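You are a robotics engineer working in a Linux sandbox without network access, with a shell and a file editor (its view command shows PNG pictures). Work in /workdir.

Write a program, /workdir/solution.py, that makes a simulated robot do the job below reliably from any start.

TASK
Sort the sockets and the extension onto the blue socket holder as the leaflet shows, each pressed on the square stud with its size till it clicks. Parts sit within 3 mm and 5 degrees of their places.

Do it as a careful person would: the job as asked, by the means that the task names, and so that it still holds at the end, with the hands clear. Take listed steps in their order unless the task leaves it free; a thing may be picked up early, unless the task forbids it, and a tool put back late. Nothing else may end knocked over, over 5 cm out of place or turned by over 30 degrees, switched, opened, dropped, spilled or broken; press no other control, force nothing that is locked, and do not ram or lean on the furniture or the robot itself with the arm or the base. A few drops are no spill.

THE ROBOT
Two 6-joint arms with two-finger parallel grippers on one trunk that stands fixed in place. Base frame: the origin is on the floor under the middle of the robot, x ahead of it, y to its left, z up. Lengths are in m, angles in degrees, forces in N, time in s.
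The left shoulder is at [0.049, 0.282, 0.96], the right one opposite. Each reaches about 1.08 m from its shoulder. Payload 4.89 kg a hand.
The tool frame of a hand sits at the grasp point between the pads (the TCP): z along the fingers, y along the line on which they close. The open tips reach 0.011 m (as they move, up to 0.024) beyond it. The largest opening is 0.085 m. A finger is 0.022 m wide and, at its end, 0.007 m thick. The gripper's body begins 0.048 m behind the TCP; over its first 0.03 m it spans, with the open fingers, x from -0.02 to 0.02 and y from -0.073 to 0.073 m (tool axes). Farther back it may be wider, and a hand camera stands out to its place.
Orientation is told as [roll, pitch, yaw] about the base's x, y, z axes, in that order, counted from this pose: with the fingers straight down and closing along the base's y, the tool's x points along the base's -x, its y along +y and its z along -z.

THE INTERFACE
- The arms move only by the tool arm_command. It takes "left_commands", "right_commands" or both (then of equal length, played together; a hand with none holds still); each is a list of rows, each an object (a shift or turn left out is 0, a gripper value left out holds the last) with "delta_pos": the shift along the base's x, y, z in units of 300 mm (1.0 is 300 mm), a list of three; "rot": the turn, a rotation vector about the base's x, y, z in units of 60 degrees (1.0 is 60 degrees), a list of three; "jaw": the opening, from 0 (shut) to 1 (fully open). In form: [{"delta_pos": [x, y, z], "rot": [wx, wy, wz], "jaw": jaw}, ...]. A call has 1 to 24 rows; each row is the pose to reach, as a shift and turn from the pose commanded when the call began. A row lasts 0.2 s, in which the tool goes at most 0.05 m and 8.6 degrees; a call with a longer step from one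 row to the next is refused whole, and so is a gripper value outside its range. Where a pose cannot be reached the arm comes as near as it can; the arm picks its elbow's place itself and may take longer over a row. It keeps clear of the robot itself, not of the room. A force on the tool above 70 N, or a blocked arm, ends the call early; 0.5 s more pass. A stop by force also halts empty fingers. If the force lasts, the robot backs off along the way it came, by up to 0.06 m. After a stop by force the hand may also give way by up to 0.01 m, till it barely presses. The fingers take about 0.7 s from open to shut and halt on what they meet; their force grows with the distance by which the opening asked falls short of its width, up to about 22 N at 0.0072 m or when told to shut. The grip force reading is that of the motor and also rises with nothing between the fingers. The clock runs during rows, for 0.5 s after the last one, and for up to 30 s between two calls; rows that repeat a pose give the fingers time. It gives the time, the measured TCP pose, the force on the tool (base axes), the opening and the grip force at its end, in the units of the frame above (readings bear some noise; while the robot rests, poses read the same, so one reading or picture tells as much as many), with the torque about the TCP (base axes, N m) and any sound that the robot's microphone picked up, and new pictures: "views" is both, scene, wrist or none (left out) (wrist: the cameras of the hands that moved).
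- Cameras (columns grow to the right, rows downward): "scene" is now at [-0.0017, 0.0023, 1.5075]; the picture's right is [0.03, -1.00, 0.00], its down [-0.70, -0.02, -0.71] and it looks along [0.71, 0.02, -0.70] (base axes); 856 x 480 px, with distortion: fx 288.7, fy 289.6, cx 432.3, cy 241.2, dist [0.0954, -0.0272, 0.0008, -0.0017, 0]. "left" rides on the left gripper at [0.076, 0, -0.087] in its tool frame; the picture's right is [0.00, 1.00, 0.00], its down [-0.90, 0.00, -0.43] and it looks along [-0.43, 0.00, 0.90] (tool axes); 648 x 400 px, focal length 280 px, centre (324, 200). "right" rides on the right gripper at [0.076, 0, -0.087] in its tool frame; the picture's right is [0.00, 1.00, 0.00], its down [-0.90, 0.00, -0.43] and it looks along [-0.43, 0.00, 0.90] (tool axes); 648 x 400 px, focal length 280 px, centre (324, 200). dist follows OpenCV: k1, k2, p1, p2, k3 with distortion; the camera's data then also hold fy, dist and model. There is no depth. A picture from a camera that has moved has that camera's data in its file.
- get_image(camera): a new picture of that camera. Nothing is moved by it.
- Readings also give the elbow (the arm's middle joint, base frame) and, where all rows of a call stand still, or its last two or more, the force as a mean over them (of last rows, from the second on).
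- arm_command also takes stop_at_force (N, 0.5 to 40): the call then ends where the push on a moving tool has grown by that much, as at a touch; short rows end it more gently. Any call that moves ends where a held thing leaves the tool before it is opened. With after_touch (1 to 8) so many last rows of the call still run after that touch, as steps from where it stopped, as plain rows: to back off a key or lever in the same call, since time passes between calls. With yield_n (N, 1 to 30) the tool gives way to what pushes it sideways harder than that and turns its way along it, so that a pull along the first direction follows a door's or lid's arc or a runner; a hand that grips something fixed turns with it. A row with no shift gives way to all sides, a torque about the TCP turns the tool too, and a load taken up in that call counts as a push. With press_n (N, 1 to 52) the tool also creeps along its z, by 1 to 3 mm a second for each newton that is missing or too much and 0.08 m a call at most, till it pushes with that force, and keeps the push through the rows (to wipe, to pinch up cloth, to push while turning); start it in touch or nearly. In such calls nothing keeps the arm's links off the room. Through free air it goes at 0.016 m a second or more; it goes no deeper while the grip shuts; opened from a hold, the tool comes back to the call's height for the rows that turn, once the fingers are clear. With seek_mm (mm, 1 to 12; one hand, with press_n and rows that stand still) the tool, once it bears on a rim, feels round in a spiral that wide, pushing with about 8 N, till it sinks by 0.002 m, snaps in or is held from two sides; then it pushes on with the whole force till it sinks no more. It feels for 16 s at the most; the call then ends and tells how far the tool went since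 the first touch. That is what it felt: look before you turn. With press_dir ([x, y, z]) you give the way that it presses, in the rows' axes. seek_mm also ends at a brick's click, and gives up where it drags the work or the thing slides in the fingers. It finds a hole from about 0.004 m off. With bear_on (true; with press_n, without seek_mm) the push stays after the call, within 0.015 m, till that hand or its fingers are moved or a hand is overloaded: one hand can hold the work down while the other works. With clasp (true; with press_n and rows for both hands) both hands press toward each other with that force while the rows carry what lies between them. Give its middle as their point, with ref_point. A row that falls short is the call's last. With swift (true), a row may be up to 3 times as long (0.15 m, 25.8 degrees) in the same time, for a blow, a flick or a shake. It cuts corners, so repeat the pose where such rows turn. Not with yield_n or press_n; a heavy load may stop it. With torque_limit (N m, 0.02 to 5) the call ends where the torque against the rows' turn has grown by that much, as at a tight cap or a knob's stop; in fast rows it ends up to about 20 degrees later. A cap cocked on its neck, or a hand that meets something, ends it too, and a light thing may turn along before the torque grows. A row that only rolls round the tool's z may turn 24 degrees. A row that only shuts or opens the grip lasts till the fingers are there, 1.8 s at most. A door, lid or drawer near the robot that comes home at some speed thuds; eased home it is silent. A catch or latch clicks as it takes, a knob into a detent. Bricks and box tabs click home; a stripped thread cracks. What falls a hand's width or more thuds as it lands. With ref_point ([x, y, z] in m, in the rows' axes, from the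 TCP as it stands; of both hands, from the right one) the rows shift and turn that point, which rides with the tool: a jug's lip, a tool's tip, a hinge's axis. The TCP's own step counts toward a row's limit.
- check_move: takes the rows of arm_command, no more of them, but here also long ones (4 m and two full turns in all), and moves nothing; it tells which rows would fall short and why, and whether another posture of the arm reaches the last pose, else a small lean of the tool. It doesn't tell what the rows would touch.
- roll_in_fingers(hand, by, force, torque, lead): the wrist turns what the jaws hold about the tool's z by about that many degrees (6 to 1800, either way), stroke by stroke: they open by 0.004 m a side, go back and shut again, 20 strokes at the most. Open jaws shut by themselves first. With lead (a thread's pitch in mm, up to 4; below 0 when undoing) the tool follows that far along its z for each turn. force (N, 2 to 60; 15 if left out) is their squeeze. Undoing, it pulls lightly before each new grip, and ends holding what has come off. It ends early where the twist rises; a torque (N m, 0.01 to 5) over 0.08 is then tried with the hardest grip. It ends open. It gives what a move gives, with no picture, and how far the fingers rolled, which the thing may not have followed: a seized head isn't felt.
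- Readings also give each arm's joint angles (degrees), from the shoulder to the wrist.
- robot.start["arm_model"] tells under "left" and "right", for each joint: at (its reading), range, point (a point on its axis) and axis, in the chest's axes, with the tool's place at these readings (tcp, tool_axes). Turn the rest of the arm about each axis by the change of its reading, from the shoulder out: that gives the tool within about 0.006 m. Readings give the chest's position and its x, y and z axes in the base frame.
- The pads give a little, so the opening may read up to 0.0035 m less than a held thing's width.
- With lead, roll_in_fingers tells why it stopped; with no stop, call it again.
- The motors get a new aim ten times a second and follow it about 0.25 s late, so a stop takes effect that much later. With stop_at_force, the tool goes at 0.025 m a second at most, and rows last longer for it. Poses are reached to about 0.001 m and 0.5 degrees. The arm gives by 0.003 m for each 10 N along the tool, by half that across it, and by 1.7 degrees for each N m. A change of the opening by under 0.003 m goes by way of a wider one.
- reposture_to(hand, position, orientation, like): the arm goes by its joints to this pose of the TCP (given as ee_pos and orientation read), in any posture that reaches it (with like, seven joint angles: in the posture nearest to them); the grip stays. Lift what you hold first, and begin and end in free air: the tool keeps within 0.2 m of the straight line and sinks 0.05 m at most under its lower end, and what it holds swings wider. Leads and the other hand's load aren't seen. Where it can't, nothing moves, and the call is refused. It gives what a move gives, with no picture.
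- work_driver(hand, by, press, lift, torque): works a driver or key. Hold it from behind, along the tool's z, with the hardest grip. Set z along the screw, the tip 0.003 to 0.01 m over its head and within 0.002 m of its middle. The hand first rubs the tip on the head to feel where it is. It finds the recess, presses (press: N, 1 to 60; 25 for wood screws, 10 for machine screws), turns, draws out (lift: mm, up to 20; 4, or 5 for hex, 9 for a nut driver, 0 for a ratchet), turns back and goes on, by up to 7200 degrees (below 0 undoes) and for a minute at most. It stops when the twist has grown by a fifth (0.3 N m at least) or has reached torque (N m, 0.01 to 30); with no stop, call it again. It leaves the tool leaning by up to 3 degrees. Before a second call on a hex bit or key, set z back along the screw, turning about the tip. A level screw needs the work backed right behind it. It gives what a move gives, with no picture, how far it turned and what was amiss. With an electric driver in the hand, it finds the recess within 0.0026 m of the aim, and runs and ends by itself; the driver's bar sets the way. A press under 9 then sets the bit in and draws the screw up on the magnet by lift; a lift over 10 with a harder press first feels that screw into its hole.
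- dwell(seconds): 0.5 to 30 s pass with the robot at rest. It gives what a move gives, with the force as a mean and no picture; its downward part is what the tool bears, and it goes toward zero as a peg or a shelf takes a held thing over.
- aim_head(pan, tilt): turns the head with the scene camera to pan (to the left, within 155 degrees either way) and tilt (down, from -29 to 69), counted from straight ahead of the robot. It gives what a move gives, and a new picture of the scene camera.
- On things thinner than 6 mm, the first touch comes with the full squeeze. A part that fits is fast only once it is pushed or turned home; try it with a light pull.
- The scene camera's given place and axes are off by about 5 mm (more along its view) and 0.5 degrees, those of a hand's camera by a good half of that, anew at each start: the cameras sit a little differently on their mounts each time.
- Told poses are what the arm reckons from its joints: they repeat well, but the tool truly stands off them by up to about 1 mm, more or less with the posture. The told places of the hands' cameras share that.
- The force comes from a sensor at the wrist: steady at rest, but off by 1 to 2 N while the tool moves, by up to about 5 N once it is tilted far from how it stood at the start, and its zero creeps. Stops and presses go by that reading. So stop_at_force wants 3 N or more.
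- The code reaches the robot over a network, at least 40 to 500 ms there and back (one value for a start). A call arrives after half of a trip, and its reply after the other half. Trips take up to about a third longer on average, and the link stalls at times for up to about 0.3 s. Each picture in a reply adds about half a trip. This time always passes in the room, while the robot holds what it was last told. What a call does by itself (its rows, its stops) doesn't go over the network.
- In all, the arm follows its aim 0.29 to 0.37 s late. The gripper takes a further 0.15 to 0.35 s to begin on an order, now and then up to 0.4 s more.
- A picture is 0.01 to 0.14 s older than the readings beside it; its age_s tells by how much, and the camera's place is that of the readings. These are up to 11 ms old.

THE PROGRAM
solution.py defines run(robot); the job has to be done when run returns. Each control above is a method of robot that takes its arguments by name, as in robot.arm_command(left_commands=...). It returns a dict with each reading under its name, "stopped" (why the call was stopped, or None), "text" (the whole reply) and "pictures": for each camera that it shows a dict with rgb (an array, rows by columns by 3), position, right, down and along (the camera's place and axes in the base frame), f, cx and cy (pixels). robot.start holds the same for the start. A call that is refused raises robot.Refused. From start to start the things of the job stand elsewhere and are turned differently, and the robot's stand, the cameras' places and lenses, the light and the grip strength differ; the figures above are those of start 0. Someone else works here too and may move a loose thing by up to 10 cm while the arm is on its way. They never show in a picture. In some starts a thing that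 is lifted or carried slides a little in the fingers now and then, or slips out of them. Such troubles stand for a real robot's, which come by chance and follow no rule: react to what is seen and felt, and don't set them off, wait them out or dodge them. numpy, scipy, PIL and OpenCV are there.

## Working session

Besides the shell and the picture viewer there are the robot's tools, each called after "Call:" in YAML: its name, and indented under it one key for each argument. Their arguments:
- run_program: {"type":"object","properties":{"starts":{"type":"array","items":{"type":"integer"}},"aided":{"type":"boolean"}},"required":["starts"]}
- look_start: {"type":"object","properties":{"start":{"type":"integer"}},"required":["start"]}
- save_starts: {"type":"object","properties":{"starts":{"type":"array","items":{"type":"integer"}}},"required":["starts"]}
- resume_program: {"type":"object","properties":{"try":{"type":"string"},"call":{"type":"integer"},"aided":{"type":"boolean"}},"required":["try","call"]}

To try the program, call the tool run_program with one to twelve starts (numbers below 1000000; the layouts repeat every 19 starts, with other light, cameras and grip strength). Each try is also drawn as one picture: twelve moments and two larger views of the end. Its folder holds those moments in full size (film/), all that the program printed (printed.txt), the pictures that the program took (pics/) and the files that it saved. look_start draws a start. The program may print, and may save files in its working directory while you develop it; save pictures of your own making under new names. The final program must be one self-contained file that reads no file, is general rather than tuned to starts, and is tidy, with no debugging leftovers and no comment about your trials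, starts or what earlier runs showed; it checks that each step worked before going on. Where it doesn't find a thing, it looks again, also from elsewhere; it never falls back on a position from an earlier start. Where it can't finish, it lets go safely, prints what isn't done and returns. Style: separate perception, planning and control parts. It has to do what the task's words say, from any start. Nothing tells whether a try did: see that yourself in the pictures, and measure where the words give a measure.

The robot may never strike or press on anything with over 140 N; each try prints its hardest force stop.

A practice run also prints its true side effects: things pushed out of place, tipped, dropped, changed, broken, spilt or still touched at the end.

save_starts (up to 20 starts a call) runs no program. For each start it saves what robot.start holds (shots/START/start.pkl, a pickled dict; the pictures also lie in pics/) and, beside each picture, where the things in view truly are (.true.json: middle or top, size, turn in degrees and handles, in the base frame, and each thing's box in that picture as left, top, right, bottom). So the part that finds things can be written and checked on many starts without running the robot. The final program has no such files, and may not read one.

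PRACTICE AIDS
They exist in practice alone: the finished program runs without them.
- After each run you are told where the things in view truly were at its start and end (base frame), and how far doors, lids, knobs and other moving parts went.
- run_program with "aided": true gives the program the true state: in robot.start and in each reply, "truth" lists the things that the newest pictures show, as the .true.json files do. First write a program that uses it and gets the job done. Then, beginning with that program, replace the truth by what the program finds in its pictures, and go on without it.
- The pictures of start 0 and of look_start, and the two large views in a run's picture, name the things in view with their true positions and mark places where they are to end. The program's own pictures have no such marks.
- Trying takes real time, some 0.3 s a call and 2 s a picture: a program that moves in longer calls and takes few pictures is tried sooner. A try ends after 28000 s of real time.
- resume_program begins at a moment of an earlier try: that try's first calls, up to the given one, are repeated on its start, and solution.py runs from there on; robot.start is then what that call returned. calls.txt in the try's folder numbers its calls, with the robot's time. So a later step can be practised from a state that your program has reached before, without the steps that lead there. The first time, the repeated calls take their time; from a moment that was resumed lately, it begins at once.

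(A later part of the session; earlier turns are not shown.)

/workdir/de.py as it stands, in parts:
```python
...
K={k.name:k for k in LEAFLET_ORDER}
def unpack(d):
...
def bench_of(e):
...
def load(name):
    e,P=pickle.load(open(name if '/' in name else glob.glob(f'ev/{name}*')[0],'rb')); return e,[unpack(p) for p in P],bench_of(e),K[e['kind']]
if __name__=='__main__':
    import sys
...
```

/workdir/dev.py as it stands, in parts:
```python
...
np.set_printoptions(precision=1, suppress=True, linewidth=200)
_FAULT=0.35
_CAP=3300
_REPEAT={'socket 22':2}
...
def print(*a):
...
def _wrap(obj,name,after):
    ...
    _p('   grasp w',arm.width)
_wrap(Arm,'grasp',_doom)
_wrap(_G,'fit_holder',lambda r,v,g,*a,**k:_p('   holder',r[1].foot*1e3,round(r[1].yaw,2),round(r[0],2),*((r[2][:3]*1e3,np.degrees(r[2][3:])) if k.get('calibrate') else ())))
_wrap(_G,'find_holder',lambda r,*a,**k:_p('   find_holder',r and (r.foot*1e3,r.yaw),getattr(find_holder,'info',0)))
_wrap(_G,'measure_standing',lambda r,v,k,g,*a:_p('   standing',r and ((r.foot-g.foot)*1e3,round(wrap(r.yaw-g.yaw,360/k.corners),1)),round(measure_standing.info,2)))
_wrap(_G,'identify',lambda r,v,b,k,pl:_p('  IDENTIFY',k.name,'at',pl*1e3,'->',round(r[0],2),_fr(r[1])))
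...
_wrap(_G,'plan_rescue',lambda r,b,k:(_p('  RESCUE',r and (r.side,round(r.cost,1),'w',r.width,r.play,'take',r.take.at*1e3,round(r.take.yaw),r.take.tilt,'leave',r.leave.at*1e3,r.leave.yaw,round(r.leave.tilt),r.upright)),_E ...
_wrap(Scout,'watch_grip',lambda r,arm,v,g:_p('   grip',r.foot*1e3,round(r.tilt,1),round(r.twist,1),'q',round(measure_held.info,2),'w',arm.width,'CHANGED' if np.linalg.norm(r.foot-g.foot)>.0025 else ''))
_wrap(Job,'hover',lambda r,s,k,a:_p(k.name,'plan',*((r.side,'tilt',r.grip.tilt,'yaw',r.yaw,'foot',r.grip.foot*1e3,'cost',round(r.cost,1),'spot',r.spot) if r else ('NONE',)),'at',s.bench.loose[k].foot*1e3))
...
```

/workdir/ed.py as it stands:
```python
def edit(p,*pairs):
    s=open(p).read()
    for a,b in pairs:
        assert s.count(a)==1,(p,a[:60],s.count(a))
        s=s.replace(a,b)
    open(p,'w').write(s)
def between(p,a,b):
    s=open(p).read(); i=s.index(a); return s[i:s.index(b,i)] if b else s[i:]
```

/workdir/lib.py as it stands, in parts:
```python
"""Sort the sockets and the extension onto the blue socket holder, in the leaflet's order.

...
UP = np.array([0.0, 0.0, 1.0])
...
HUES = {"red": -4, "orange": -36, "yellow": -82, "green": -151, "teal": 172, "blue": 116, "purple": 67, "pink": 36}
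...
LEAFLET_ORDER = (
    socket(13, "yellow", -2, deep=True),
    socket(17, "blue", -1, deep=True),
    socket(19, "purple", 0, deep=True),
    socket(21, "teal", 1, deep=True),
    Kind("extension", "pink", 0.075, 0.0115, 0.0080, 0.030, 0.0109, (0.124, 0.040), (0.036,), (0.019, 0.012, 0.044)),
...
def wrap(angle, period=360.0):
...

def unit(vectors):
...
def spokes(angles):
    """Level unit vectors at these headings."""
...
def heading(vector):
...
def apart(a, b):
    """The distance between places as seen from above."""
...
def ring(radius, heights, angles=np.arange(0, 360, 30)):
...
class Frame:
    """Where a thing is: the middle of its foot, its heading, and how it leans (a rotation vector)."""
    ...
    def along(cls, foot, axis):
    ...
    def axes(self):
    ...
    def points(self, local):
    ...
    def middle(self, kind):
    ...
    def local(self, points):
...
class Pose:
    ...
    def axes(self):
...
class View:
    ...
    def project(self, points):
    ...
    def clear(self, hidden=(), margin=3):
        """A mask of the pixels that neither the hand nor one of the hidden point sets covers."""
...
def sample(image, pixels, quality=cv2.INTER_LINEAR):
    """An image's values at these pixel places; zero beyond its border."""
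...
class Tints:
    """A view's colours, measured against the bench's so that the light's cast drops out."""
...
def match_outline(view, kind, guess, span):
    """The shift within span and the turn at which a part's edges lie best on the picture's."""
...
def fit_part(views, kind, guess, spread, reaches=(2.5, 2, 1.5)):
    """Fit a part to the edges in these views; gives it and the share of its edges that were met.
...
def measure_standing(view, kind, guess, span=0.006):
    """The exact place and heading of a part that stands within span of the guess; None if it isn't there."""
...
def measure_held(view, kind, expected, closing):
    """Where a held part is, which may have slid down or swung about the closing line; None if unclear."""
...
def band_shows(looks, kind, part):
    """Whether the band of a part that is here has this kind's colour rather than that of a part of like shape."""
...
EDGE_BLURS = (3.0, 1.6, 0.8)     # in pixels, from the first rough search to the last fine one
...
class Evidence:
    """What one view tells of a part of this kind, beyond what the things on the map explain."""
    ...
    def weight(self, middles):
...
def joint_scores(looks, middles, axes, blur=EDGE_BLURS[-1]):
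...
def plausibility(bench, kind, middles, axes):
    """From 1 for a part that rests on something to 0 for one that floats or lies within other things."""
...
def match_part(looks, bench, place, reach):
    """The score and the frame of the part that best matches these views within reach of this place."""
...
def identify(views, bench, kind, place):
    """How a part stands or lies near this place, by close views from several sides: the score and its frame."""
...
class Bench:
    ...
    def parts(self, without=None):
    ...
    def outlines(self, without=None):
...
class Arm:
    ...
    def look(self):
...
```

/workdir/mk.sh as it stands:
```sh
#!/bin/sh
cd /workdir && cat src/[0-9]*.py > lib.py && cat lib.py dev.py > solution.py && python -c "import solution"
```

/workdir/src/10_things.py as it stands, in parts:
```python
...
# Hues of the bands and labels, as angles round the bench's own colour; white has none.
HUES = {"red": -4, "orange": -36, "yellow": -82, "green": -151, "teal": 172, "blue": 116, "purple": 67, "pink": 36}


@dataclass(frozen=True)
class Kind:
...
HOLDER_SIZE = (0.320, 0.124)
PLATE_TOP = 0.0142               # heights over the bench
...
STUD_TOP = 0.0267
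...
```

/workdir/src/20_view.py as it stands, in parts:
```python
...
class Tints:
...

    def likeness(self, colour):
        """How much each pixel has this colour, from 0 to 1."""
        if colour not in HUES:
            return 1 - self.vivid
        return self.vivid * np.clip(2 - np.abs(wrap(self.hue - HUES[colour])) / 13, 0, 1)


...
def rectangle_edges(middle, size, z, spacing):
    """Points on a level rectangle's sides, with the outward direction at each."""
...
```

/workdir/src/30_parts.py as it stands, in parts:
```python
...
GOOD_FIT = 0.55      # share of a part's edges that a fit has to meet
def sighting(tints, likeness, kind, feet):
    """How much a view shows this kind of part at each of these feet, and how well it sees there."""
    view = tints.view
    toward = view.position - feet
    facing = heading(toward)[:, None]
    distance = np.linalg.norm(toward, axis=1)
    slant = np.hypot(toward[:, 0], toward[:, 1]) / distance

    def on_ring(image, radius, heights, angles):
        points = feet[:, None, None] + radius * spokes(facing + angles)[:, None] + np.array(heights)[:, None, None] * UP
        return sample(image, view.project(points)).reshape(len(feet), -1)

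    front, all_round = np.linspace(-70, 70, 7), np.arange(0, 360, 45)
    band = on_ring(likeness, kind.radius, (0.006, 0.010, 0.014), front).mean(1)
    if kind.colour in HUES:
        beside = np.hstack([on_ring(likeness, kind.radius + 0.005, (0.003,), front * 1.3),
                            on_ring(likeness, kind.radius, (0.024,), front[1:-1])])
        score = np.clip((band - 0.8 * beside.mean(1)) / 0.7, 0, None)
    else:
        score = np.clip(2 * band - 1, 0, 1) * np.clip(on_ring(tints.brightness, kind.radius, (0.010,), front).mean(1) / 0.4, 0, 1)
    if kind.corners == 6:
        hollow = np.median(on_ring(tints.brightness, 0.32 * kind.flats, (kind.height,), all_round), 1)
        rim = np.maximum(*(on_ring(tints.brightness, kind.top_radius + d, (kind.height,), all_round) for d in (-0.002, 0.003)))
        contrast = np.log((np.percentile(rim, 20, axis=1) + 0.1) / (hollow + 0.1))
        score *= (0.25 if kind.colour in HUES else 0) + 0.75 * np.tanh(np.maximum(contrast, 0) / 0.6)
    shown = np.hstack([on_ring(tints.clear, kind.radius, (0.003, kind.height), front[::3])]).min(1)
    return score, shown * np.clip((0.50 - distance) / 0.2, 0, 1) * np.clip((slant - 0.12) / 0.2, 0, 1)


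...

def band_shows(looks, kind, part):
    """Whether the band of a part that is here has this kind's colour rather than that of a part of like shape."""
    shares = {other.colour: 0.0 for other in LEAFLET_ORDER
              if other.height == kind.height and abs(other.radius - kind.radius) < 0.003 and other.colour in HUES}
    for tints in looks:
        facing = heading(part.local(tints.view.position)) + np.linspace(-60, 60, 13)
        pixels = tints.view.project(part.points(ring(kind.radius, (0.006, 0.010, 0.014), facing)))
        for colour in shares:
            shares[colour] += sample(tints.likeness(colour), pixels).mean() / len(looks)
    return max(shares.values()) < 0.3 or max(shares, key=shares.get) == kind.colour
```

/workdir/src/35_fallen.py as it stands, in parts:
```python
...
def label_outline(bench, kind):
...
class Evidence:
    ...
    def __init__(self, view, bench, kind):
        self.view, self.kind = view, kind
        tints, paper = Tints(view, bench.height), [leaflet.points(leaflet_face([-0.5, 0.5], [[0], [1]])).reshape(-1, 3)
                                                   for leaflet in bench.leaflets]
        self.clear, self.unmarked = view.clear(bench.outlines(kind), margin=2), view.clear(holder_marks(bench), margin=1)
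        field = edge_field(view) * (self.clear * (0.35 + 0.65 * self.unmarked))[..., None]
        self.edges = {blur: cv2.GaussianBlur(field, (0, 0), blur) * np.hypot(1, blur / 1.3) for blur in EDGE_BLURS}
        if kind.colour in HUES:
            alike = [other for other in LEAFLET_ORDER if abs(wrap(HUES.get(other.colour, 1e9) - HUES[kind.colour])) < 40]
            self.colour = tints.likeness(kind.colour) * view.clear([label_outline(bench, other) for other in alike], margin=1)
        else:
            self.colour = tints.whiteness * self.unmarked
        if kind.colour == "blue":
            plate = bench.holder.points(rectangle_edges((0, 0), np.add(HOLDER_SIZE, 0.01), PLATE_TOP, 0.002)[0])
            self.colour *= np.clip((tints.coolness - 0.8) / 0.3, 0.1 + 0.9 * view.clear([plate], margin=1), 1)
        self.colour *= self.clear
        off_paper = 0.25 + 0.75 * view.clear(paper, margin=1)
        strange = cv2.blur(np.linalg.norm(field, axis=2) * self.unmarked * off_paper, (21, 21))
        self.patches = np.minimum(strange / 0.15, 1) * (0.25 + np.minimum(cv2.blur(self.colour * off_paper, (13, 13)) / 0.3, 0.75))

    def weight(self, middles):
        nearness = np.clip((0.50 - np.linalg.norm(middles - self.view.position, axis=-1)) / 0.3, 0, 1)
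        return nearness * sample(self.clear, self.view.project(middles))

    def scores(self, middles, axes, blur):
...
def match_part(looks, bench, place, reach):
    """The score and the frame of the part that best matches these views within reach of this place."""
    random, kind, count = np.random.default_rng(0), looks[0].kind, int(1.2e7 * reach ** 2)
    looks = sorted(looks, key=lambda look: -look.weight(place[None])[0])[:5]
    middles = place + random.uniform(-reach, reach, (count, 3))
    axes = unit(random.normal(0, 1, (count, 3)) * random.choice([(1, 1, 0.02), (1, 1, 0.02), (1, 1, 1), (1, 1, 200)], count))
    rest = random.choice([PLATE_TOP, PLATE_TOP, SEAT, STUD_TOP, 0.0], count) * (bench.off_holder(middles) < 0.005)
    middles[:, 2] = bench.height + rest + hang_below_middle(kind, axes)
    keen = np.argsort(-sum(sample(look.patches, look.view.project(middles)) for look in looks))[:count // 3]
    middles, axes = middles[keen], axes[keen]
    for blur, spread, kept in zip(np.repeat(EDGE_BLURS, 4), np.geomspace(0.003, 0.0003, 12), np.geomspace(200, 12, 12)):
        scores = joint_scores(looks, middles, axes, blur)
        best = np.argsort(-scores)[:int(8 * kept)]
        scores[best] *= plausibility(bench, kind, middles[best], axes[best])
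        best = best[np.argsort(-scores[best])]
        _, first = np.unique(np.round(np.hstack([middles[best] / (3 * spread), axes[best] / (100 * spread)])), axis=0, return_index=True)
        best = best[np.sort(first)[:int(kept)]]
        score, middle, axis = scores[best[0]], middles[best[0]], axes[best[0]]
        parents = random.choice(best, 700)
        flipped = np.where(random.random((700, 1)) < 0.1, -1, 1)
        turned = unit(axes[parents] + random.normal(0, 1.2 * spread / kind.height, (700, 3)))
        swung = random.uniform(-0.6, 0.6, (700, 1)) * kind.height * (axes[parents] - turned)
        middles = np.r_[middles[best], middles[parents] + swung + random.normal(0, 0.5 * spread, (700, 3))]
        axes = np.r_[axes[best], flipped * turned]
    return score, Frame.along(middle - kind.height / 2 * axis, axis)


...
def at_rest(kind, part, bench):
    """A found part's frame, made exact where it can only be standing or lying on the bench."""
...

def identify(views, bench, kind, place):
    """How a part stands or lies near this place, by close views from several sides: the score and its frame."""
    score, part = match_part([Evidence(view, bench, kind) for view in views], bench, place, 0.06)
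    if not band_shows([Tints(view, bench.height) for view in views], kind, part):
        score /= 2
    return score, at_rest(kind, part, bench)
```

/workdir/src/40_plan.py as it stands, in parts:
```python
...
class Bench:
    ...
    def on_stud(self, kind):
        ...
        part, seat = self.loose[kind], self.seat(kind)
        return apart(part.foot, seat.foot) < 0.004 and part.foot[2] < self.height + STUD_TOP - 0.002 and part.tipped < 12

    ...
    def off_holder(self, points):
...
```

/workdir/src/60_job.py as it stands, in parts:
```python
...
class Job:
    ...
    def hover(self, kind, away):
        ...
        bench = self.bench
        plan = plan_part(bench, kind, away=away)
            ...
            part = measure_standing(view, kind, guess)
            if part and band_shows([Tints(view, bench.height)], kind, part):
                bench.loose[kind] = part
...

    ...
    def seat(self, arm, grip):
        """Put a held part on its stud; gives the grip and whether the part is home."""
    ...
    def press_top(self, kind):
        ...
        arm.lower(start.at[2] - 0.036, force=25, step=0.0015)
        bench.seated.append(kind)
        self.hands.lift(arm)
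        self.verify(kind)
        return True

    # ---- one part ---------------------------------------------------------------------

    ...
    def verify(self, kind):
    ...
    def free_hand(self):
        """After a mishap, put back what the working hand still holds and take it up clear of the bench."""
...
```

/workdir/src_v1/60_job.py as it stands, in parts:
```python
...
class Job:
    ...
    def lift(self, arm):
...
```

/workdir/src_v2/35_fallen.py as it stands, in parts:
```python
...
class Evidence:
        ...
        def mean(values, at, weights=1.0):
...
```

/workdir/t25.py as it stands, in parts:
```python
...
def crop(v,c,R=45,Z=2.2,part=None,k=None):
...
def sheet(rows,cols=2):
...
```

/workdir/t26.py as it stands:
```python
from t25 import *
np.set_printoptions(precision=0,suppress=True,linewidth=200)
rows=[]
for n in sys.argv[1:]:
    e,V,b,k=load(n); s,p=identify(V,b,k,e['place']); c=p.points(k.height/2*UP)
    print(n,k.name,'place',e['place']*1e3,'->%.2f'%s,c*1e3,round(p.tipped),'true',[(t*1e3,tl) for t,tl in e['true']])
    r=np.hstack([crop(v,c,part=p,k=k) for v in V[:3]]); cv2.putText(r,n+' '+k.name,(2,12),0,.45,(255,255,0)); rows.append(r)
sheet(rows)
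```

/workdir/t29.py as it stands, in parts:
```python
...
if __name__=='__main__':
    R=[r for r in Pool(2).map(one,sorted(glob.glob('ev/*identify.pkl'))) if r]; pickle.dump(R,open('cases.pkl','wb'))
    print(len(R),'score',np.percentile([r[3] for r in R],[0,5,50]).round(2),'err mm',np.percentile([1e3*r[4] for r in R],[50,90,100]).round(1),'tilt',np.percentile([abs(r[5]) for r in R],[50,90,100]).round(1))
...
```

View /workdir/pics/m.png

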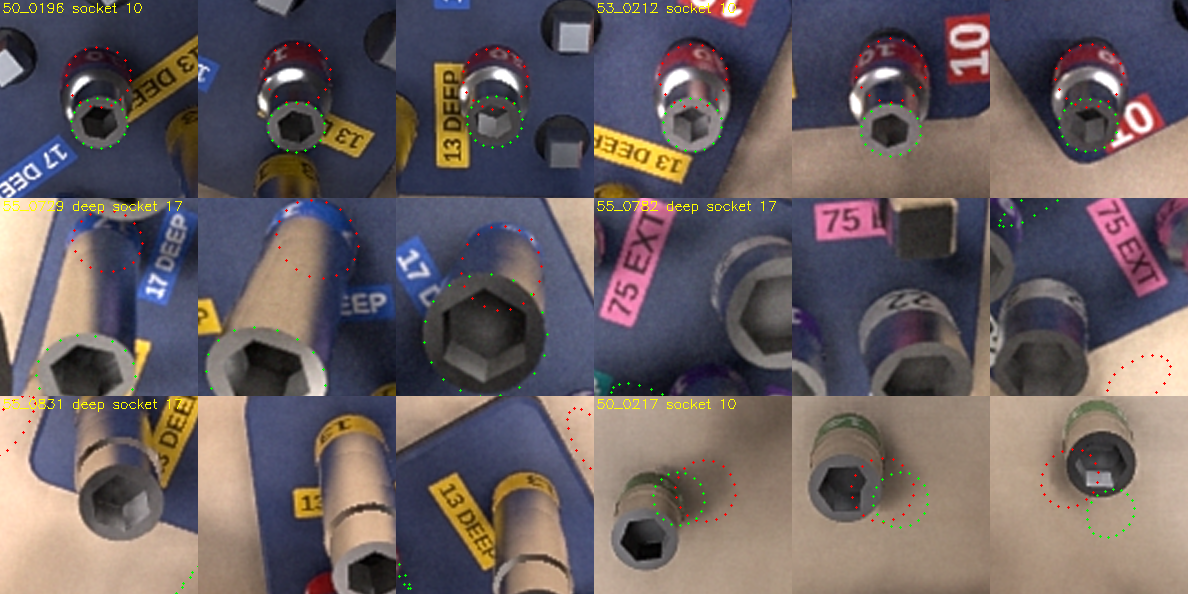

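```bash
cd /workdir && cat > t33.py <<'E'
# fine fit as a confirmation of near-upright matches
from de import *
from multiprocessing import Pool
cv2.setNumThreads(1)
def fine(V,k,p):
    v=min(V,key=lambda v:apart(v.position,p.middle(k)))
    return fit_part(V,k,match_outline(v,k,p,0.002),(0.002,0.002,0.002,10,3,3))
def one(f):
    e,V,b,k=load(f)
    s,p=match_part([Evidence(v,b,k) for v in V],b,e['place'],0.06)
    bs=band_shows([Tints(v,b.height) for v in V],k,p)
    if p.tipped>40: return (f[3:10],k.name,s,bs,p,None,0,0,e['true'])
    q,sh=fine(V,k,p)
    o=sorted([o for o in LEAFLET_ORDER if o!=k],key=lambda o:abs(o.flats-k.flats)+abs(o.height-k.height))[0]
    _,sh2=fine(V,o,p)
    return (f[3:10],k.name,s,bs,p,q,sh,sh2,e['true'])
if __name__=='__main__':
    R=Pool(2).map(one,sorted(glob.glob('ev/*identify.pkl')))
    pickle.dump(R,open('t33.pkl','wb'))
    for n,k,s,bs,p,q,sh,sh2,T in R:
        if q is None: continue
        kk=K[k]; err=min([np.linalg.norm(q.middle(kk)-c) for c,t in T]+[1])
        if sh>0.3 or s>0.3: print(n,k.replace('socket ',''),'%.2f'%s,'' if bs else 'BAND','share %.2f other %.2f'%(sh,sh2),'tip %.0f->%.0f'%(p.tipped,q.tipped),'err %.1f'%(err*1e3) if err<1 else '')
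E
time python t33.py | paste - - | column -t -s$'\t'
```

```text
bash: column: command not found

real	3m55.447s
user	7m27.358s
sys	0m12.005s
```

```bash
cd /workdir && cat > t34.py <<'E'
from de import *
R=pickle.load(open('t33.pkl','rb')); out=[]
for n,k,s,bs,p,q,sh,sh2,T in R:
    if q is None: continue
    kk=K[k]; err=min([np.linalg.norm(q.middle(kk)-c) for c,t in T]+[1])
    if sh>0.3 or s>0.3: out.append(' '.join([n,k.replace('socket ','').replace('deep ','d').replace('extension','ext'),'%.0f'%(100*s),'' if bs else 'BAND','sh %.0f/%.0f'%(100*sh,100*sh2),'t%.0f>%.0f'%(p.tipped,q.tipped),'e%.1f'%(err*1e3) if err<1 else '']))
print(' | '.join(out))
print([round(r[6],2) for r in R if r[5] is not None and r[6]<=.3 and r[2]<=.3])
E
python t34.py
```

```text
44_0146 d17 73  sh 94/57 t1>0 e1.1 | 44_0564 19 74  sh 88/42 t1>0 e1.5 | 44_0641 22 55  sh 89/43 t1>0 e0.7 | 44_0660 22 69  sh 91/37 t1>0 e0.6 | 45_0365 17 74  sh 88/63 t2>2 e0.7 | 45_0451 19 67  sh 89/43 t0>0 e0.9 | 45_0523 22 52  sh 90/40 t2>0 e0.4 | 46_1569 d21 59  sh 88/38 t0>0 e0.3 | 46_1697 12 85  sh 89/71 t0>0 e0.4 | 46_1773 13 86  sh 87/50 t1>0 e0.6 | 47_0244 10 75  sh 85/45 t0>0 e1.0 | 47_1495 17 28  sh 36/32 t1>5  | 47_2240 22 62  sh 79/39 t29>30 e1.6 | 47_2256 22 48  sh 88/39 t2>0 e1.1 | 48_0289 d21 60  sh 94/41 t0>0 e0.7 | 48_0330 ext 31  sh 17/17 t29>28 e305.5 | 48_0534 ext 61  sh 73/41 t0>0 e0.7 | 48_0624 10 60  sh 88/51 t2>1 e1.5 | 48_0644 10 45  sh 85/50 t14>15 e1.0 | 48_0672 10 53  sh 87/50 t15>14 e0.9 | 48_0689 10 80  sh 88/50 t0>0 e1.0 | 48_0778 13 94  sh 90/46 t1>0 e1.1 | 48_0992 19 72  sh 88/48 t2>0 e1.0 | 48_1062 22 59  sh 89/44 t1>0 e1.4 | 48_1095 22 55  sh 90/41 t1>0 e1.6 | 49_0060 d13 84  sh 88/36 t0>0 e1.0 | 49_0077 d13 82  sh 86/39 t0>0 e1.8 | 49_0151 d17 62  sh 86/39 t2>2 e0.4 | 49_0227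 d19 67  sh 91/39 t1>0 e0.4 | 49_0418 14 35  sh 32/33 t9>5 e21.7 | 49_0425 14 53  sh 66/49 t2>1 e1.2 | 49_0446 14 45  sh 75/52 t3>0 e0.7 | 49_0695 17 30  sh 41/36 t4>4 e409.1 | 49_0763 17 80  sh 92/62 t1>0 e1.6 | 49_0840 22 53  sh 88/42 t1>0 e1.7 | 49_0876 22 54  sh 92/38 t1>0 e1.5 | 50_0071 d13 74  sh 89/38 t4>5  | 50_0196 10 39 BAND sh 81/41 t2>1  | 50_0459 13 90  sh 88/52 t0>0  | 50_0555 17 70  sh 93/42 t0>0  | 50_0644 19 72  sh 93/40 t0>0  | 50_0723 22 55  sh 85/36 t1>0  | 50_0755 22 39  sh 86/36 t1>0  | 50_0836 10 32 BAND sh 17/18 t21>23  | 51_0111 d19 39 BAND sh 78/27 t0>0  | 51_0125 d19 47  sh 82/33 t1>0  | 51_0140 d19 67  sh 89/41 t0>0  | 51_0296 10 74  sh 86/48 t1>0  | 51_0618 22 51  sh 87/42 t1>0  | 52_0140 d17 74  sh 82/51 t0>0  | 52_0302 ext 36  sh 72/33 t1>0  | 52_0317 ext 65  sh 72/42 t0>0  | 52_0417 12 92  sh 88/75 t0>0  | 52_0472 13 65  sh 90/50 t3>1  | 52_0489 13 90  sh 86/50 t1>0  | 52_0720 22 47  sh 84/31 t3>4  | 52_0727 22 46  sh 88/36 t4>4  | 52_0742 22 53  sh 87/39 t1>0  | 53_0212 10 34  sh 85/45 t0>1  | 53_0657 22 56  sh 87/37 t2>0  | 54_0064 d13 98  sh 85/35 t0>0  | 54_0280 12 83  sh 88/75 t0>0  | 54_0489 d19 56  sh 85/31 t5>6  | 54_0525 d21 47  sh 37/30 t6>7  | 54_0575 19 49  sh 84/32 t5>5  | 55_0134 d13 95  sh 92/37 t0>0  | 55_0403 13 39  sh 49/43 t5>2  | 55_0410 13 92  sh 90/56 t1>0  | 55_0729 d17 44  sh 86/33 t6>6 
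[np.float64(0.22), np.float64(0.12), np.float64(0.18), np.float64(0.14), np.float64(0.15), np.float64(0.11), np.float64(0.19), np.float64(0.22), np.float64(0.2), np.float64(0.23), np.float64(0.21), np.float64(0.22), np.float64(0.15), np.float64(0.25)]
```

```bash
cd /workdir && cat > t35.py <<'E'
from de import *
from collections import defaultdict
from multiprocessing import Pool
cv2.setNumThreads(1)
def one(f):
    e,V,b,k=load(f); out=[]
    for v in V[:3]:
        t=Tints(v,b.height)
        for o,p in b.parts(k).items():
            if p.tipped or np.linalg.norm(p.foot-v.position)>0.27 or apart(p.foot,v.position)<0.05: continue
            px=v.project(p.points(ring(o.radius,(0.006,0.010,0.014),heading(p.local(v.position))+np.linspace(-60,60,13))))
            if sample(v.clear(b.outlines(o)),px).min()<.99: continue
            out.append((o.colour,o in b.seated,np.median(sample(t.chroma,px),0),f[3:5]))
    return out
R=sum(Pool(2).map(one,sorted(glob.glob('ev/*identify.pkl'))),[])
pickle.dump(R,open('t35.pkl','wb'))
D=defaultdict(list)
for c,s,ch,_ in R: D[c,s].append(ch)
for (c,s),x in sorted(D.items()):
    x=np.array(x); h=heading(x); h0=HUES.get(c,0)
    print(c,h0,'seated' if s else 'bench',len(x),np.median(x,0).round(2),'hue',(h0+np.percentile(wrap(h-h0),[5,25,50,75,95])).round(0))
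E
python t35.py
```

```text
blue 116 bench 23 [-0.07  0.25] hue [ 98. 101. 105. 106. 108.]
blue 116 seated 223 [-0.37  0.65] hue [114. 118. 120. 122. 126.]
green -151 bench 33 [-0.18 -0.16] hue [-147. -144. -141. -134. -119.]
green -151 seated 79 [-0.67 -0.09] hue [-194. -182. -173. -168. -163.]
orange -36 bench 51 [ 0.3  -0.16] hue [-37. -32. -28. -25. -18.]
orange -36 seated 82 [ 0.62 -0.12] hue [-35. -25. -10.  15.  34.]
pink 36 bench 16 [0.29 0.16] hue [23. 27. 30. 33. 56.]
pink 36 seated 140 [0.53 0.51] hue [40. 42. 43. 46. 51.]
purple 67 bench 50 [0.08 0.18] hue [45. 62. 68. 71. 76.]
purple 67 seated 194 [0.1  0.64] hue [73. 78. 81. 84. 93.]
red -4 bench 20 [ 0.34 -0.03] hue [-13.  -7.  -5.  -4.  -2.]
red -4 seated 70 [0.54 0.25] hue [14. 19. 26. 34. 46.]
teal 172 bench 18 [-0.15  0.03] hue [147. 164. 170. 175. 179.]
teal 172 seated 174 [-0.67  0.21] hue [151. 159. 163. 165. 168.]
white 0 bench 49 [-0.01  0.01] hue [-145.  -45.  108.  126.  145.]
white 0 seated 27 [-0.07  0.15] hue [108. 114. 116. 118. 121.]
yellow -82 bench 17 [ 0.11 -0.37] hue [-79. -76. -74. -73. -71.]
yellow -82 seated 267 [ 0.12 -0.72] hue [-84. -82. -80. -77. -58.]
```

```bash
cd /workdir && python - <<'E'
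from ed import *
edit('src/10_things.py',
('''HUES = {"red": -4, "orange": -36, "yellow": -82, "green": -151, "teal": 172, "blue": 116, "purple": 67, "pink": 36}
''','''HUES = {"red": -4, "orange": -36, "yellow": -82, "green": -151, "teal": 172, "blue": 116, "purple": 67, "pink": 36}
# The glossy bands mirror what they stand on, so some of them look otherwise over the holder's blue plate.
HUES_ON_PLATE = {**HUES, "red": 24, "orange": -10, "green": -173}
'''))
edit('src/20_view.py',
('''    def likeness(self, colour):
        """How much each pixel has this colour, from 0 to 1."""
        if colour not in HUES:
            return 1 - self.vivid
        return self.vivid * np.clip(2 - np.abs(wrap(self.hue - HUES[colour])) / 13, 0, 1)
''','''    def likeness(self, colour, hues=HUES):
        """How much each pixel has this colour, from 0 to 1."""
        if colour not in hues:
            return 1 - self.vivid
        return self.vivid * np.clip(2 - np.abs(wrap(self.hue - hues[colour])) / 13, 0, 1)
'''))
edit('src/30_parts.py',
(between('src/30_parts.py','def band_shows',None),'''def band_denies(views, bench, kind, part):
    """Whether the band of a part that is here on the wood has the colour of another part of like shape."""
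    if bench.off_holder(part.middle(kind)) < 0.01:
        return False
    shares = {other.colour: 0.0 for other in LEAFLET_ORDER
              if other.height == kind.height and abs(other.radius - kind.radius) < 0.003 and other.colour in HUES}
    for view in views:
        tints, facing = Tints(view, bench.height), heading(part.local(view.position)) + np.linspace(-60, 60, 13)
        pixels = view.project(part.points(ring(kind.radius, (0.006, 0.010, 0.014), facing)))
        for colour in shares:
            shares[colour] += sample(tints.likeness(colour), pixels).mean() / len(views)
    return max(shares.values()) > 0.3 and max(shares, key=shares.get) != kind.colour
'''))
edit('src/35_fallen.py',
(between('src/35_fallen.py','        if kind.colour in HUES:\n            alike','        self.colour *= self.clear'),
'''        plate = bench.holder.points(rectangle_edges((0, 0), np.add(HOLDER_SIZE, 0.01), PLATE_TOP, 0.002)[0])
        off_plate = view.clear([plate], margin=1)
        if kind.colour in HUES:
            alike = [other for other in LEAFLET_ORDER if abs(wrap(HUES.get(other.colour, 1e9) - HUES[kind.colour])) < 42]
            self.colour = np.maximum(tints.likeness(kind.colour), tints.likeness(kind.colour, HUES_ON_PLATE) * (1 - off_plate))
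            self.colour *= view.clear([label_outline(bench, other) for other in alike], margin=1)
        else:
            self.colour = tints.whiteness * self.unmarked
        if kind.colour == "blue":
            self.colour *= np.clip((tints.coolness - 0.8) / 0.3, 0.1 + 0.9 * off_plate, 1)
'''),
(between('src/35_fallen.py','def identify',None),'''def identify(views, bench, kind, place):
    """How a part stands or lies near this place, by close views from several sides: the score and its frame."""
    score, part = match_part([Evidence(view, bench, kind) for view in views], bench, place, 0.06)
    if part.tipped < 40:
        steepest = min(views, key=lambda view: apart(view.position, part.foot))
        fitted, share = fit_part(views, kind, match_outline(steepest, kind, part, 0.002), (0.002, 0.002, 0.002, 10, 3, 3))
        if share > GOOD_FIT + 0.1:
            score, part = max(score, share - 0.3), fitted
    return score / (2 if band_denies(views, bench, kind, part) else 1), at_rest(kind, part, bench)
'''))
edit('src/60_job.py',
('if part and band_shows([Tints(view, bench.height)], kind, part):','if part and not band_denies([view], bench, kind, part):'),
('''        bench.seated.append(kind)
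        self.hands.lift(arm)
        self.verify(kind)
        return True

    # ---- one part''','''        bench.seated.append(kind)
        self.free_hand()
        self.verify(kind)
        return True

    # ---- one part'''))
edit('src/40_plan.py',
('part.foot[2] < self.height + STUD_TOP - 0.002 and','part.foot[2] < seat.foot[2] + 0.0055 and'))
E
./mk.sh; ls runs | tail -8; ./lg.sh 018_start55 700 745 2>/dev/null | cut -c1-170 | head -50; cat lg.sh
```

```text
017_start48
017_start49
018_start50
018_start51
018_start52
018_start53
018_start54
018_start55
[700] standing None 0.47
[702] standing None 0.42
[702] !! deep socket 17: it isn't seen on its stud
[708] IDENTIFY deep socket 17 at [760.7 -31.3 756. ] -> 0.19 (([760.1, -34.2, 765.9]), 'tip', 11, 'hd', 168)
[716] likely 4 [([764.4, -29.5]), ([788.6, 16.8]), ([759.9, -29.5])]
[722] IDENTIFY deep socket 17 at [764.4 -29.5 795.4] -> 0.14 (([801. , -27.3, 760.4]), 'tip', 22, 'hd', -179)
[729] IDENTIFY deep socket 17 at [788.6 16.8 799.2] -> 0.44 (([762.5, -30.7, 757.7]), 'tip', 6, 'hd', 24)
[736] IDENTIFY deep socket 17 at [766.1 -29.1 796. ] -> 0.17 (([760.9, -33. , 757.6]), 'tip', 13, 'hd', 139)
#!/bin/sh
# lg.sh run from to [pattern to drop]
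awk -v a=$2 -v b=$3 '{n=substr($1,2)+0} n>=a && n<=b' runs/$1/dev.txt | grep -v "${4:-    holder}" | cut -c1-${5:-210} | sed 's/  */ /g'
```

```bash
cd /workdir && cat > t36.py <<'E'
from t25 import *
np.set_printoptions(precision=0,suppress=True,linewidth=200)
D,P=pickle.load(open('runs/018_start55/dump.pkl','rb')); rows=[]
for e in D:
    if e['tag']=='identify' and 700<e['call']<740:
        V=[unpack(P[i]) for i in e['views']]; b=bench_of(e); k=K[e['kind']]
        s,p=identify(V,b,k,e['place']); c=p.middle(k)
        true=Frame.along(np.array([762.5,-30.7,757.7])/1e3,unit(UP+np.tan(np.radians(6))*spokes(24)))
        L=[Evidence(v,b,k) for v in V]; m,a=true.middle(k)[None],true.axes[:,2][None]
        print(e['call'],'%.2f'%s,p.foot*1e3,round(p.tipped),'true: scores',[round(float(joint_scores(L,m,a,bl)[0]),2) for bl in EDGE_BLURS],'plaus %.2f'%plausibility(b,k,m,a)[0],'patch',[round(float(sample(l.patches,l.view.project(m))[0]),2) for l in L],'w',[round(float(l.weight(m)[0]),2) for l in L])
        rows.append(np.hstack([crop(v,true.middle(k),R=70,Z=1.4,part=true,k=k) for v in V]))
sheet(rows)
E
python t36.py
```

```text
708 0.19 [760. -34. 766.] 11 true: scores [0.51, 0.36, 0.25] plaus 0.90 patch [0.27, 0.07, 0.25] w [1.0, 1.0, 1.0]
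722 0.14 [801. -27. 760.] 22 true: scores [0.5, 0.36, 0.25] plaus 0.90 patch [0.31, 0.05, 0.25] w [1.0, 1.0, 1.0]
729 0.56 [762. -31. 757.] 6 true: scores [0.54, 0.49, 0.48] plaus 0.90 patch [0.37, 0.05, 0.27] w [1.0, 1.0, 1.0]
736 0.17 [761. -33. 758.] 13 true: scores [0.49, 0.35, 0.25] plaus 0.90 patch [0.32, 0.04, 0.25] w [1.0, 1.0, 1.0]
```

View /workdir/pics/m.png

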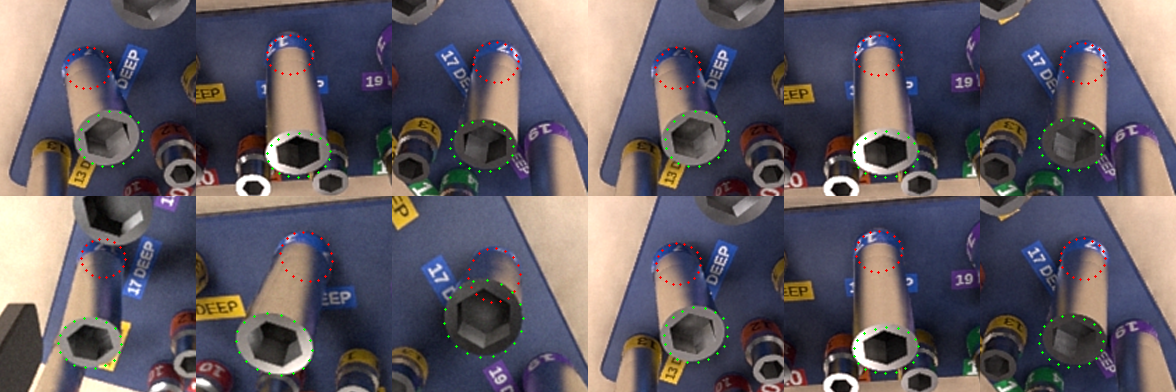

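```bash
cd /workdir && python - <<'E'
from ed import *
edit('src/35_fallen.py',
('''    keen = np.argsort(-sum(sample(look.patches, look.view.project(middles)) for look in looks))[:count // 3]
    middles, axes = middles[keen], axes[keen]
''','''    ends = middles + np.array([-0.35, 0.0, 0.5])[:, None, None] * kind.height * axes
    keen = np.argsort(-sum(sample(look.patches, look.view.project(ends)).sum(0) for look in looks))[:count // 3]
    leaning = unit(UP + random.normal(0, 0.07, (200, 3)))
    middles, axes = np.r_[middles[keen], bench.seat(kind).foot + kind.height / 2 * leaning], np.r_[axes[keen], leaning]
'''))
E
./mk.sh; python t36.py; sed -i "s#ev/\*identify#ev/4*identify#" t24.py; time python t24.py 0.38; python t26.py 50_0196 53_0212 50_0836 54_0525 55_0403 47_1495
```

```text
708 0.55 [761. -31. 757.] 6 true: scores [0.51, 0.36, 0.25] plaus 0.90 patch [0.27, 0.07, 0.25] w [1.0, 1.0, 1.0]
722 0.56 [761. -31. 757.] 6 true: scores [0.5, 0.36, 0.25] plaus 0.90 patch [0.31, 0.05, 0.25] w [1.0, 1.0, 1.0]
729 0.56 [762. -31. 757.] 6 true: scores [0.54, 0.49, 0.48] plaus 0.90 patch [0.37, 0.05, 0.27] w [1.0, 1.0, 1.0]
736 0.57 [761. -31. 757.] 6 true: scores [0.49, 0.35, 0.25] plaus 0.90 patch [0.32, 0.04, 0.25] w [1.0, 1.0, 1.0]
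present 70 good scores [0.45 0.46 0.54 0.59 0.62] time 1.8
 weak: 49_0903 22/90 0,22 | 49_0910 22/90 0,26
absent 53 ghosts [0.14 0.2  0.27 0.31 0.43]
 worst: 49_0418 14 43 | 45_0509 22 38 | 48_0330 ext 31 | 49_0695 17 29 | 47_2040 17 28 | 47_1495 17 27 | 47_1547 17 26 | 47_1799 17 25 | 48_0760 13 23 | 49_0597 14 23 | 49_0181 d19 22 | 47_2033 17 22
50_0196 socket 10 place [658. 198. 882.] ->0.58 [664. 199. 773.] 1 true []
53_0212 socket 10 place [796.  45. 882.] ->0.55 [796.  46. 784.] 1 true []
50_0836 socket 10 place [565. 101. 781.] ->0.32 [577. 103. 789.] 19 true []
54_0525 deep socket 21 place [661.  -6. 758.] ->0.63 [665.  -6. 796.] 7 true []
55_0403 socket 13 place [ 785. -209.  740.] ->0.16 [ 758. -275.  759.] 180 true []
47_1495 socket 17 place [661.  94. 774.] ->0.28 [662.  95. 776.] 1 true [(array([-287., -658.,   13.]), 90)]
real	1m53.411s
user	3m31.517s
sys	0m10.013s
```

View /workdir/pics/m.png

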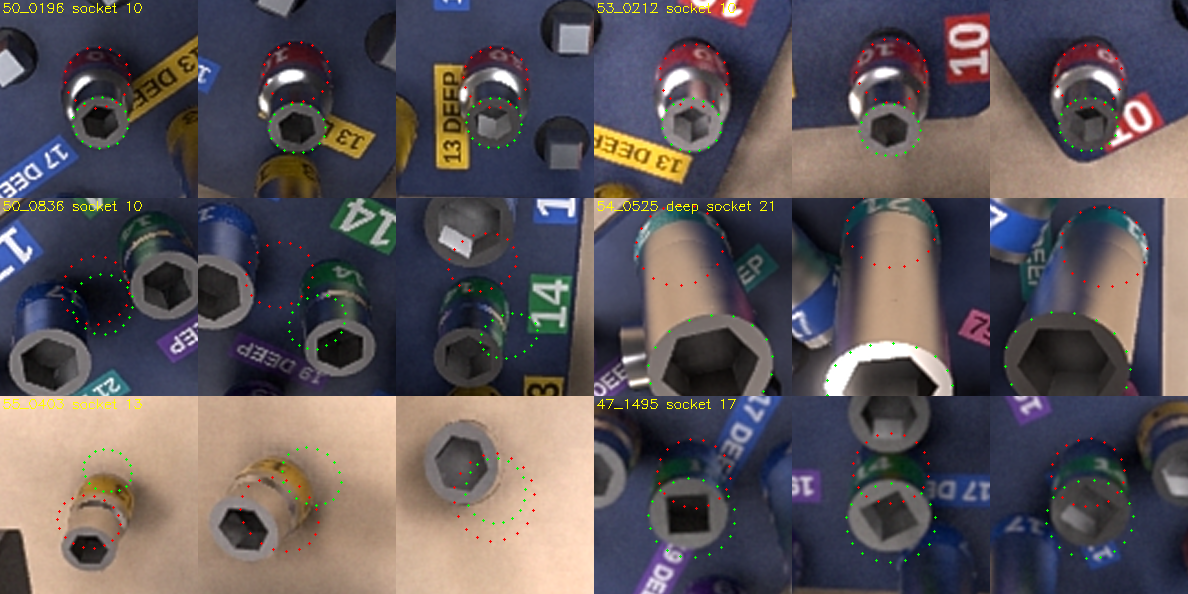

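```bash
cd /workdir && python - <<'E'
from ed import *
edit('src/35_fallen.py',
('''        if share > GOOD_FIT + 0.1:
            score, part = max(score, share - 0.3), fitted
''','''        score, part = (max(score, share - 0.3), fitted) if share > GOOD_FIT + 0.1 else (0.75 * score, part)
'''))
E
./mk.sh; python t26.py 49_0903 49_0910 45_0509 49_0418
```

```text
49_0903 socket 22 place [871.  88. 894.] ->0.22 [900.  51. 765.] 136 true [(array([913.,  54., 756.]), 90)]
49_0910 socket 22 place [913.  54. 756.] ->0.26 [902.  51. 775.] 130 true [(array([913.,  54., 756.]), 90)]
45_0509 socket 22 place [ 694. -166.  887.] ->0.39 [ 630. -193.  762.] 149 true [(array([ 622., -194.,  759.]), 0)]
49_0418 socket 14 place [737.  90. 880.] ->0.33 [772. 160. 783.] 5 true [(array([775., 167., 773.]), 0)]
```

View /workdir/pics/m.png

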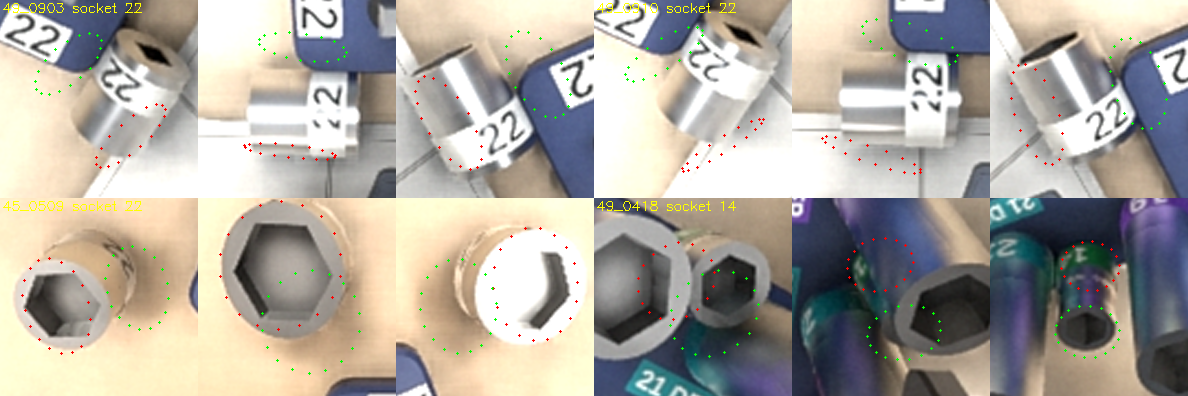

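```bash
cd /workdir && cp -r src src_v3 && sed -i '/^ *[a-z_]*\.info *=/d' src/*.py && python - <<'E'
from ed import *
edit('dev.py',("_FAULT=0.35","_FAULT=0.0"),(",getattr(find_holder,'info',0))",")"),("round(measure_standing.info,2)","round(_S['q'],2)"),("round(measure_held.info,2)","round(_S['q'],2)"),
("_wrap(Arm,'grasp',_doom)\n","_wrap(Arm,'grasp',_doom)\n_wrap(_G,'fit_part',lambda r,*a,**k:_S.update(q=r[1]))\n"),("_CAP=3300","_CAP=6000"))
E
./mk.sh; cat > lint.py <<'E'
import ast,re,sys
src=open('lib.py').read(); t=ast.parse(src)
words=re.findall(r'\w+',src)
from collections import Counter
C=Counter(words)
for n in ast.walk(t):
    names=[]
    if isinstance(n,(ast.Import,ast.ImportFrom)): names=[a.asname or a.name for a in n.names]
    elif isinstance(n,(ast.FunctionDef,ast.ClassDef)): names=[n.name]
    elif isinstance(n,ast.Name) and isinstance(n.ctx,ast.Store): names=[n.id]
    elif isinstance(n,ast.Attribute) and isinstance(n.ctx,ast.Store): names=[n.attr]
    for x in names:
        if C[x]<2 and x!='_': print('unused',x,n.lineno)
for f in ast.walk(t):
    if isinstance(f,ast.FunctionDef):
        st={n.id for n in ast.walk(f) if isinstance(n,ast.Name) and isinstance(n.ctx,ast.Store)}|{a.arg for a in f.args.args}
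        ld={n.id for n in ast.walk(f) if isinstance(n,ast.Name) and isinstance(n.ctx,ast.Load)}
        for x in st-ld-{'_','self','cls'}: print('unused local',f.name,x)
for i,l in enumerate(src.split('\n'),1):
    if len(l)>120: print('long',i,len(l),l.strip()[:50])
if '\n\n\n\n' in src: print('blank runs',[src[:m.start()].count('\n') for m in re.finditer('\n\n\n\n',src)])
E
python lint.py
```

```text
unused STUD_TIP 92
unused on_plane 267
long 561 126 on, before = (tints.view.project(edge + step @ spi
long 610 130 score = np.clip(2 * band - 1, 0, 1) * np.clip(on_r
long 613 127 rim = np.maximum(*(on_ring(tints.brightness, kind.
long 809 121 return [label_outline(bench, kind) for kind in LEA
long 842 121 self.clear, self.unmarked = view.clear(bench.outli
long 848 121 alike = [other for other in LEAFLET_ORDER if abs(w
long 849 127 self.colour = np.maximum(tints.likeness(kind.colou
long 858 131 self.patches = np.minimum(strange / 0.15, 1) * (0.
long 899 131 return np.maximum(kind.radius * aslant + kind.heig
long 907 124 for z in np.linspace(0, kind.height, 5)] + [ring(0
long 909 125 others = replace(bench, loose={other: part for oth
long 911 123 propped = replace(others, paper_margin=0.005).room
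long 921 125 axes = unit(random.normal(0, 1, (count, 3)) * rand
long 933 137 _, first = np.unique(np.round(np.hstack([middles[b
long 951 122 odd *= (1 - 0.6 * bench.in_clutter(grid[:, None]))
long 968 121 return part if kind.corners == 6 else Frame.along(
long 979 122 fitted, share = fit_part(views, kind, match_outlin
long 1115 128 spare = {side: np.array([min(reach_to_spare(side, 
long 1147 122 lack = max(min(0.02, room[0], room[-1]) - 0.003 - 
long 1336 129 ways, backs = [unit(fingers @ axis * axis - finger
long 1349 126 found += [replace(rescue, cost=rescue.cost + cost,
long 1569 124 self.send([self.pose.toward(goal, share) for share
long 1640 121 WIDE_SURVEY = ((0.15, 0.22), (-0.02, 0.02), (-0.18
long 1759 123 for shift, yaw in (((-0.06, 0, 0), 0), ((0, 0.07, 
long 2025 128 gaps = {other: apart(part.foot, place) for other, 
long 2033 123 step = self.press_top if self.bench.on_stud(kind) 
blank runs [226]
```

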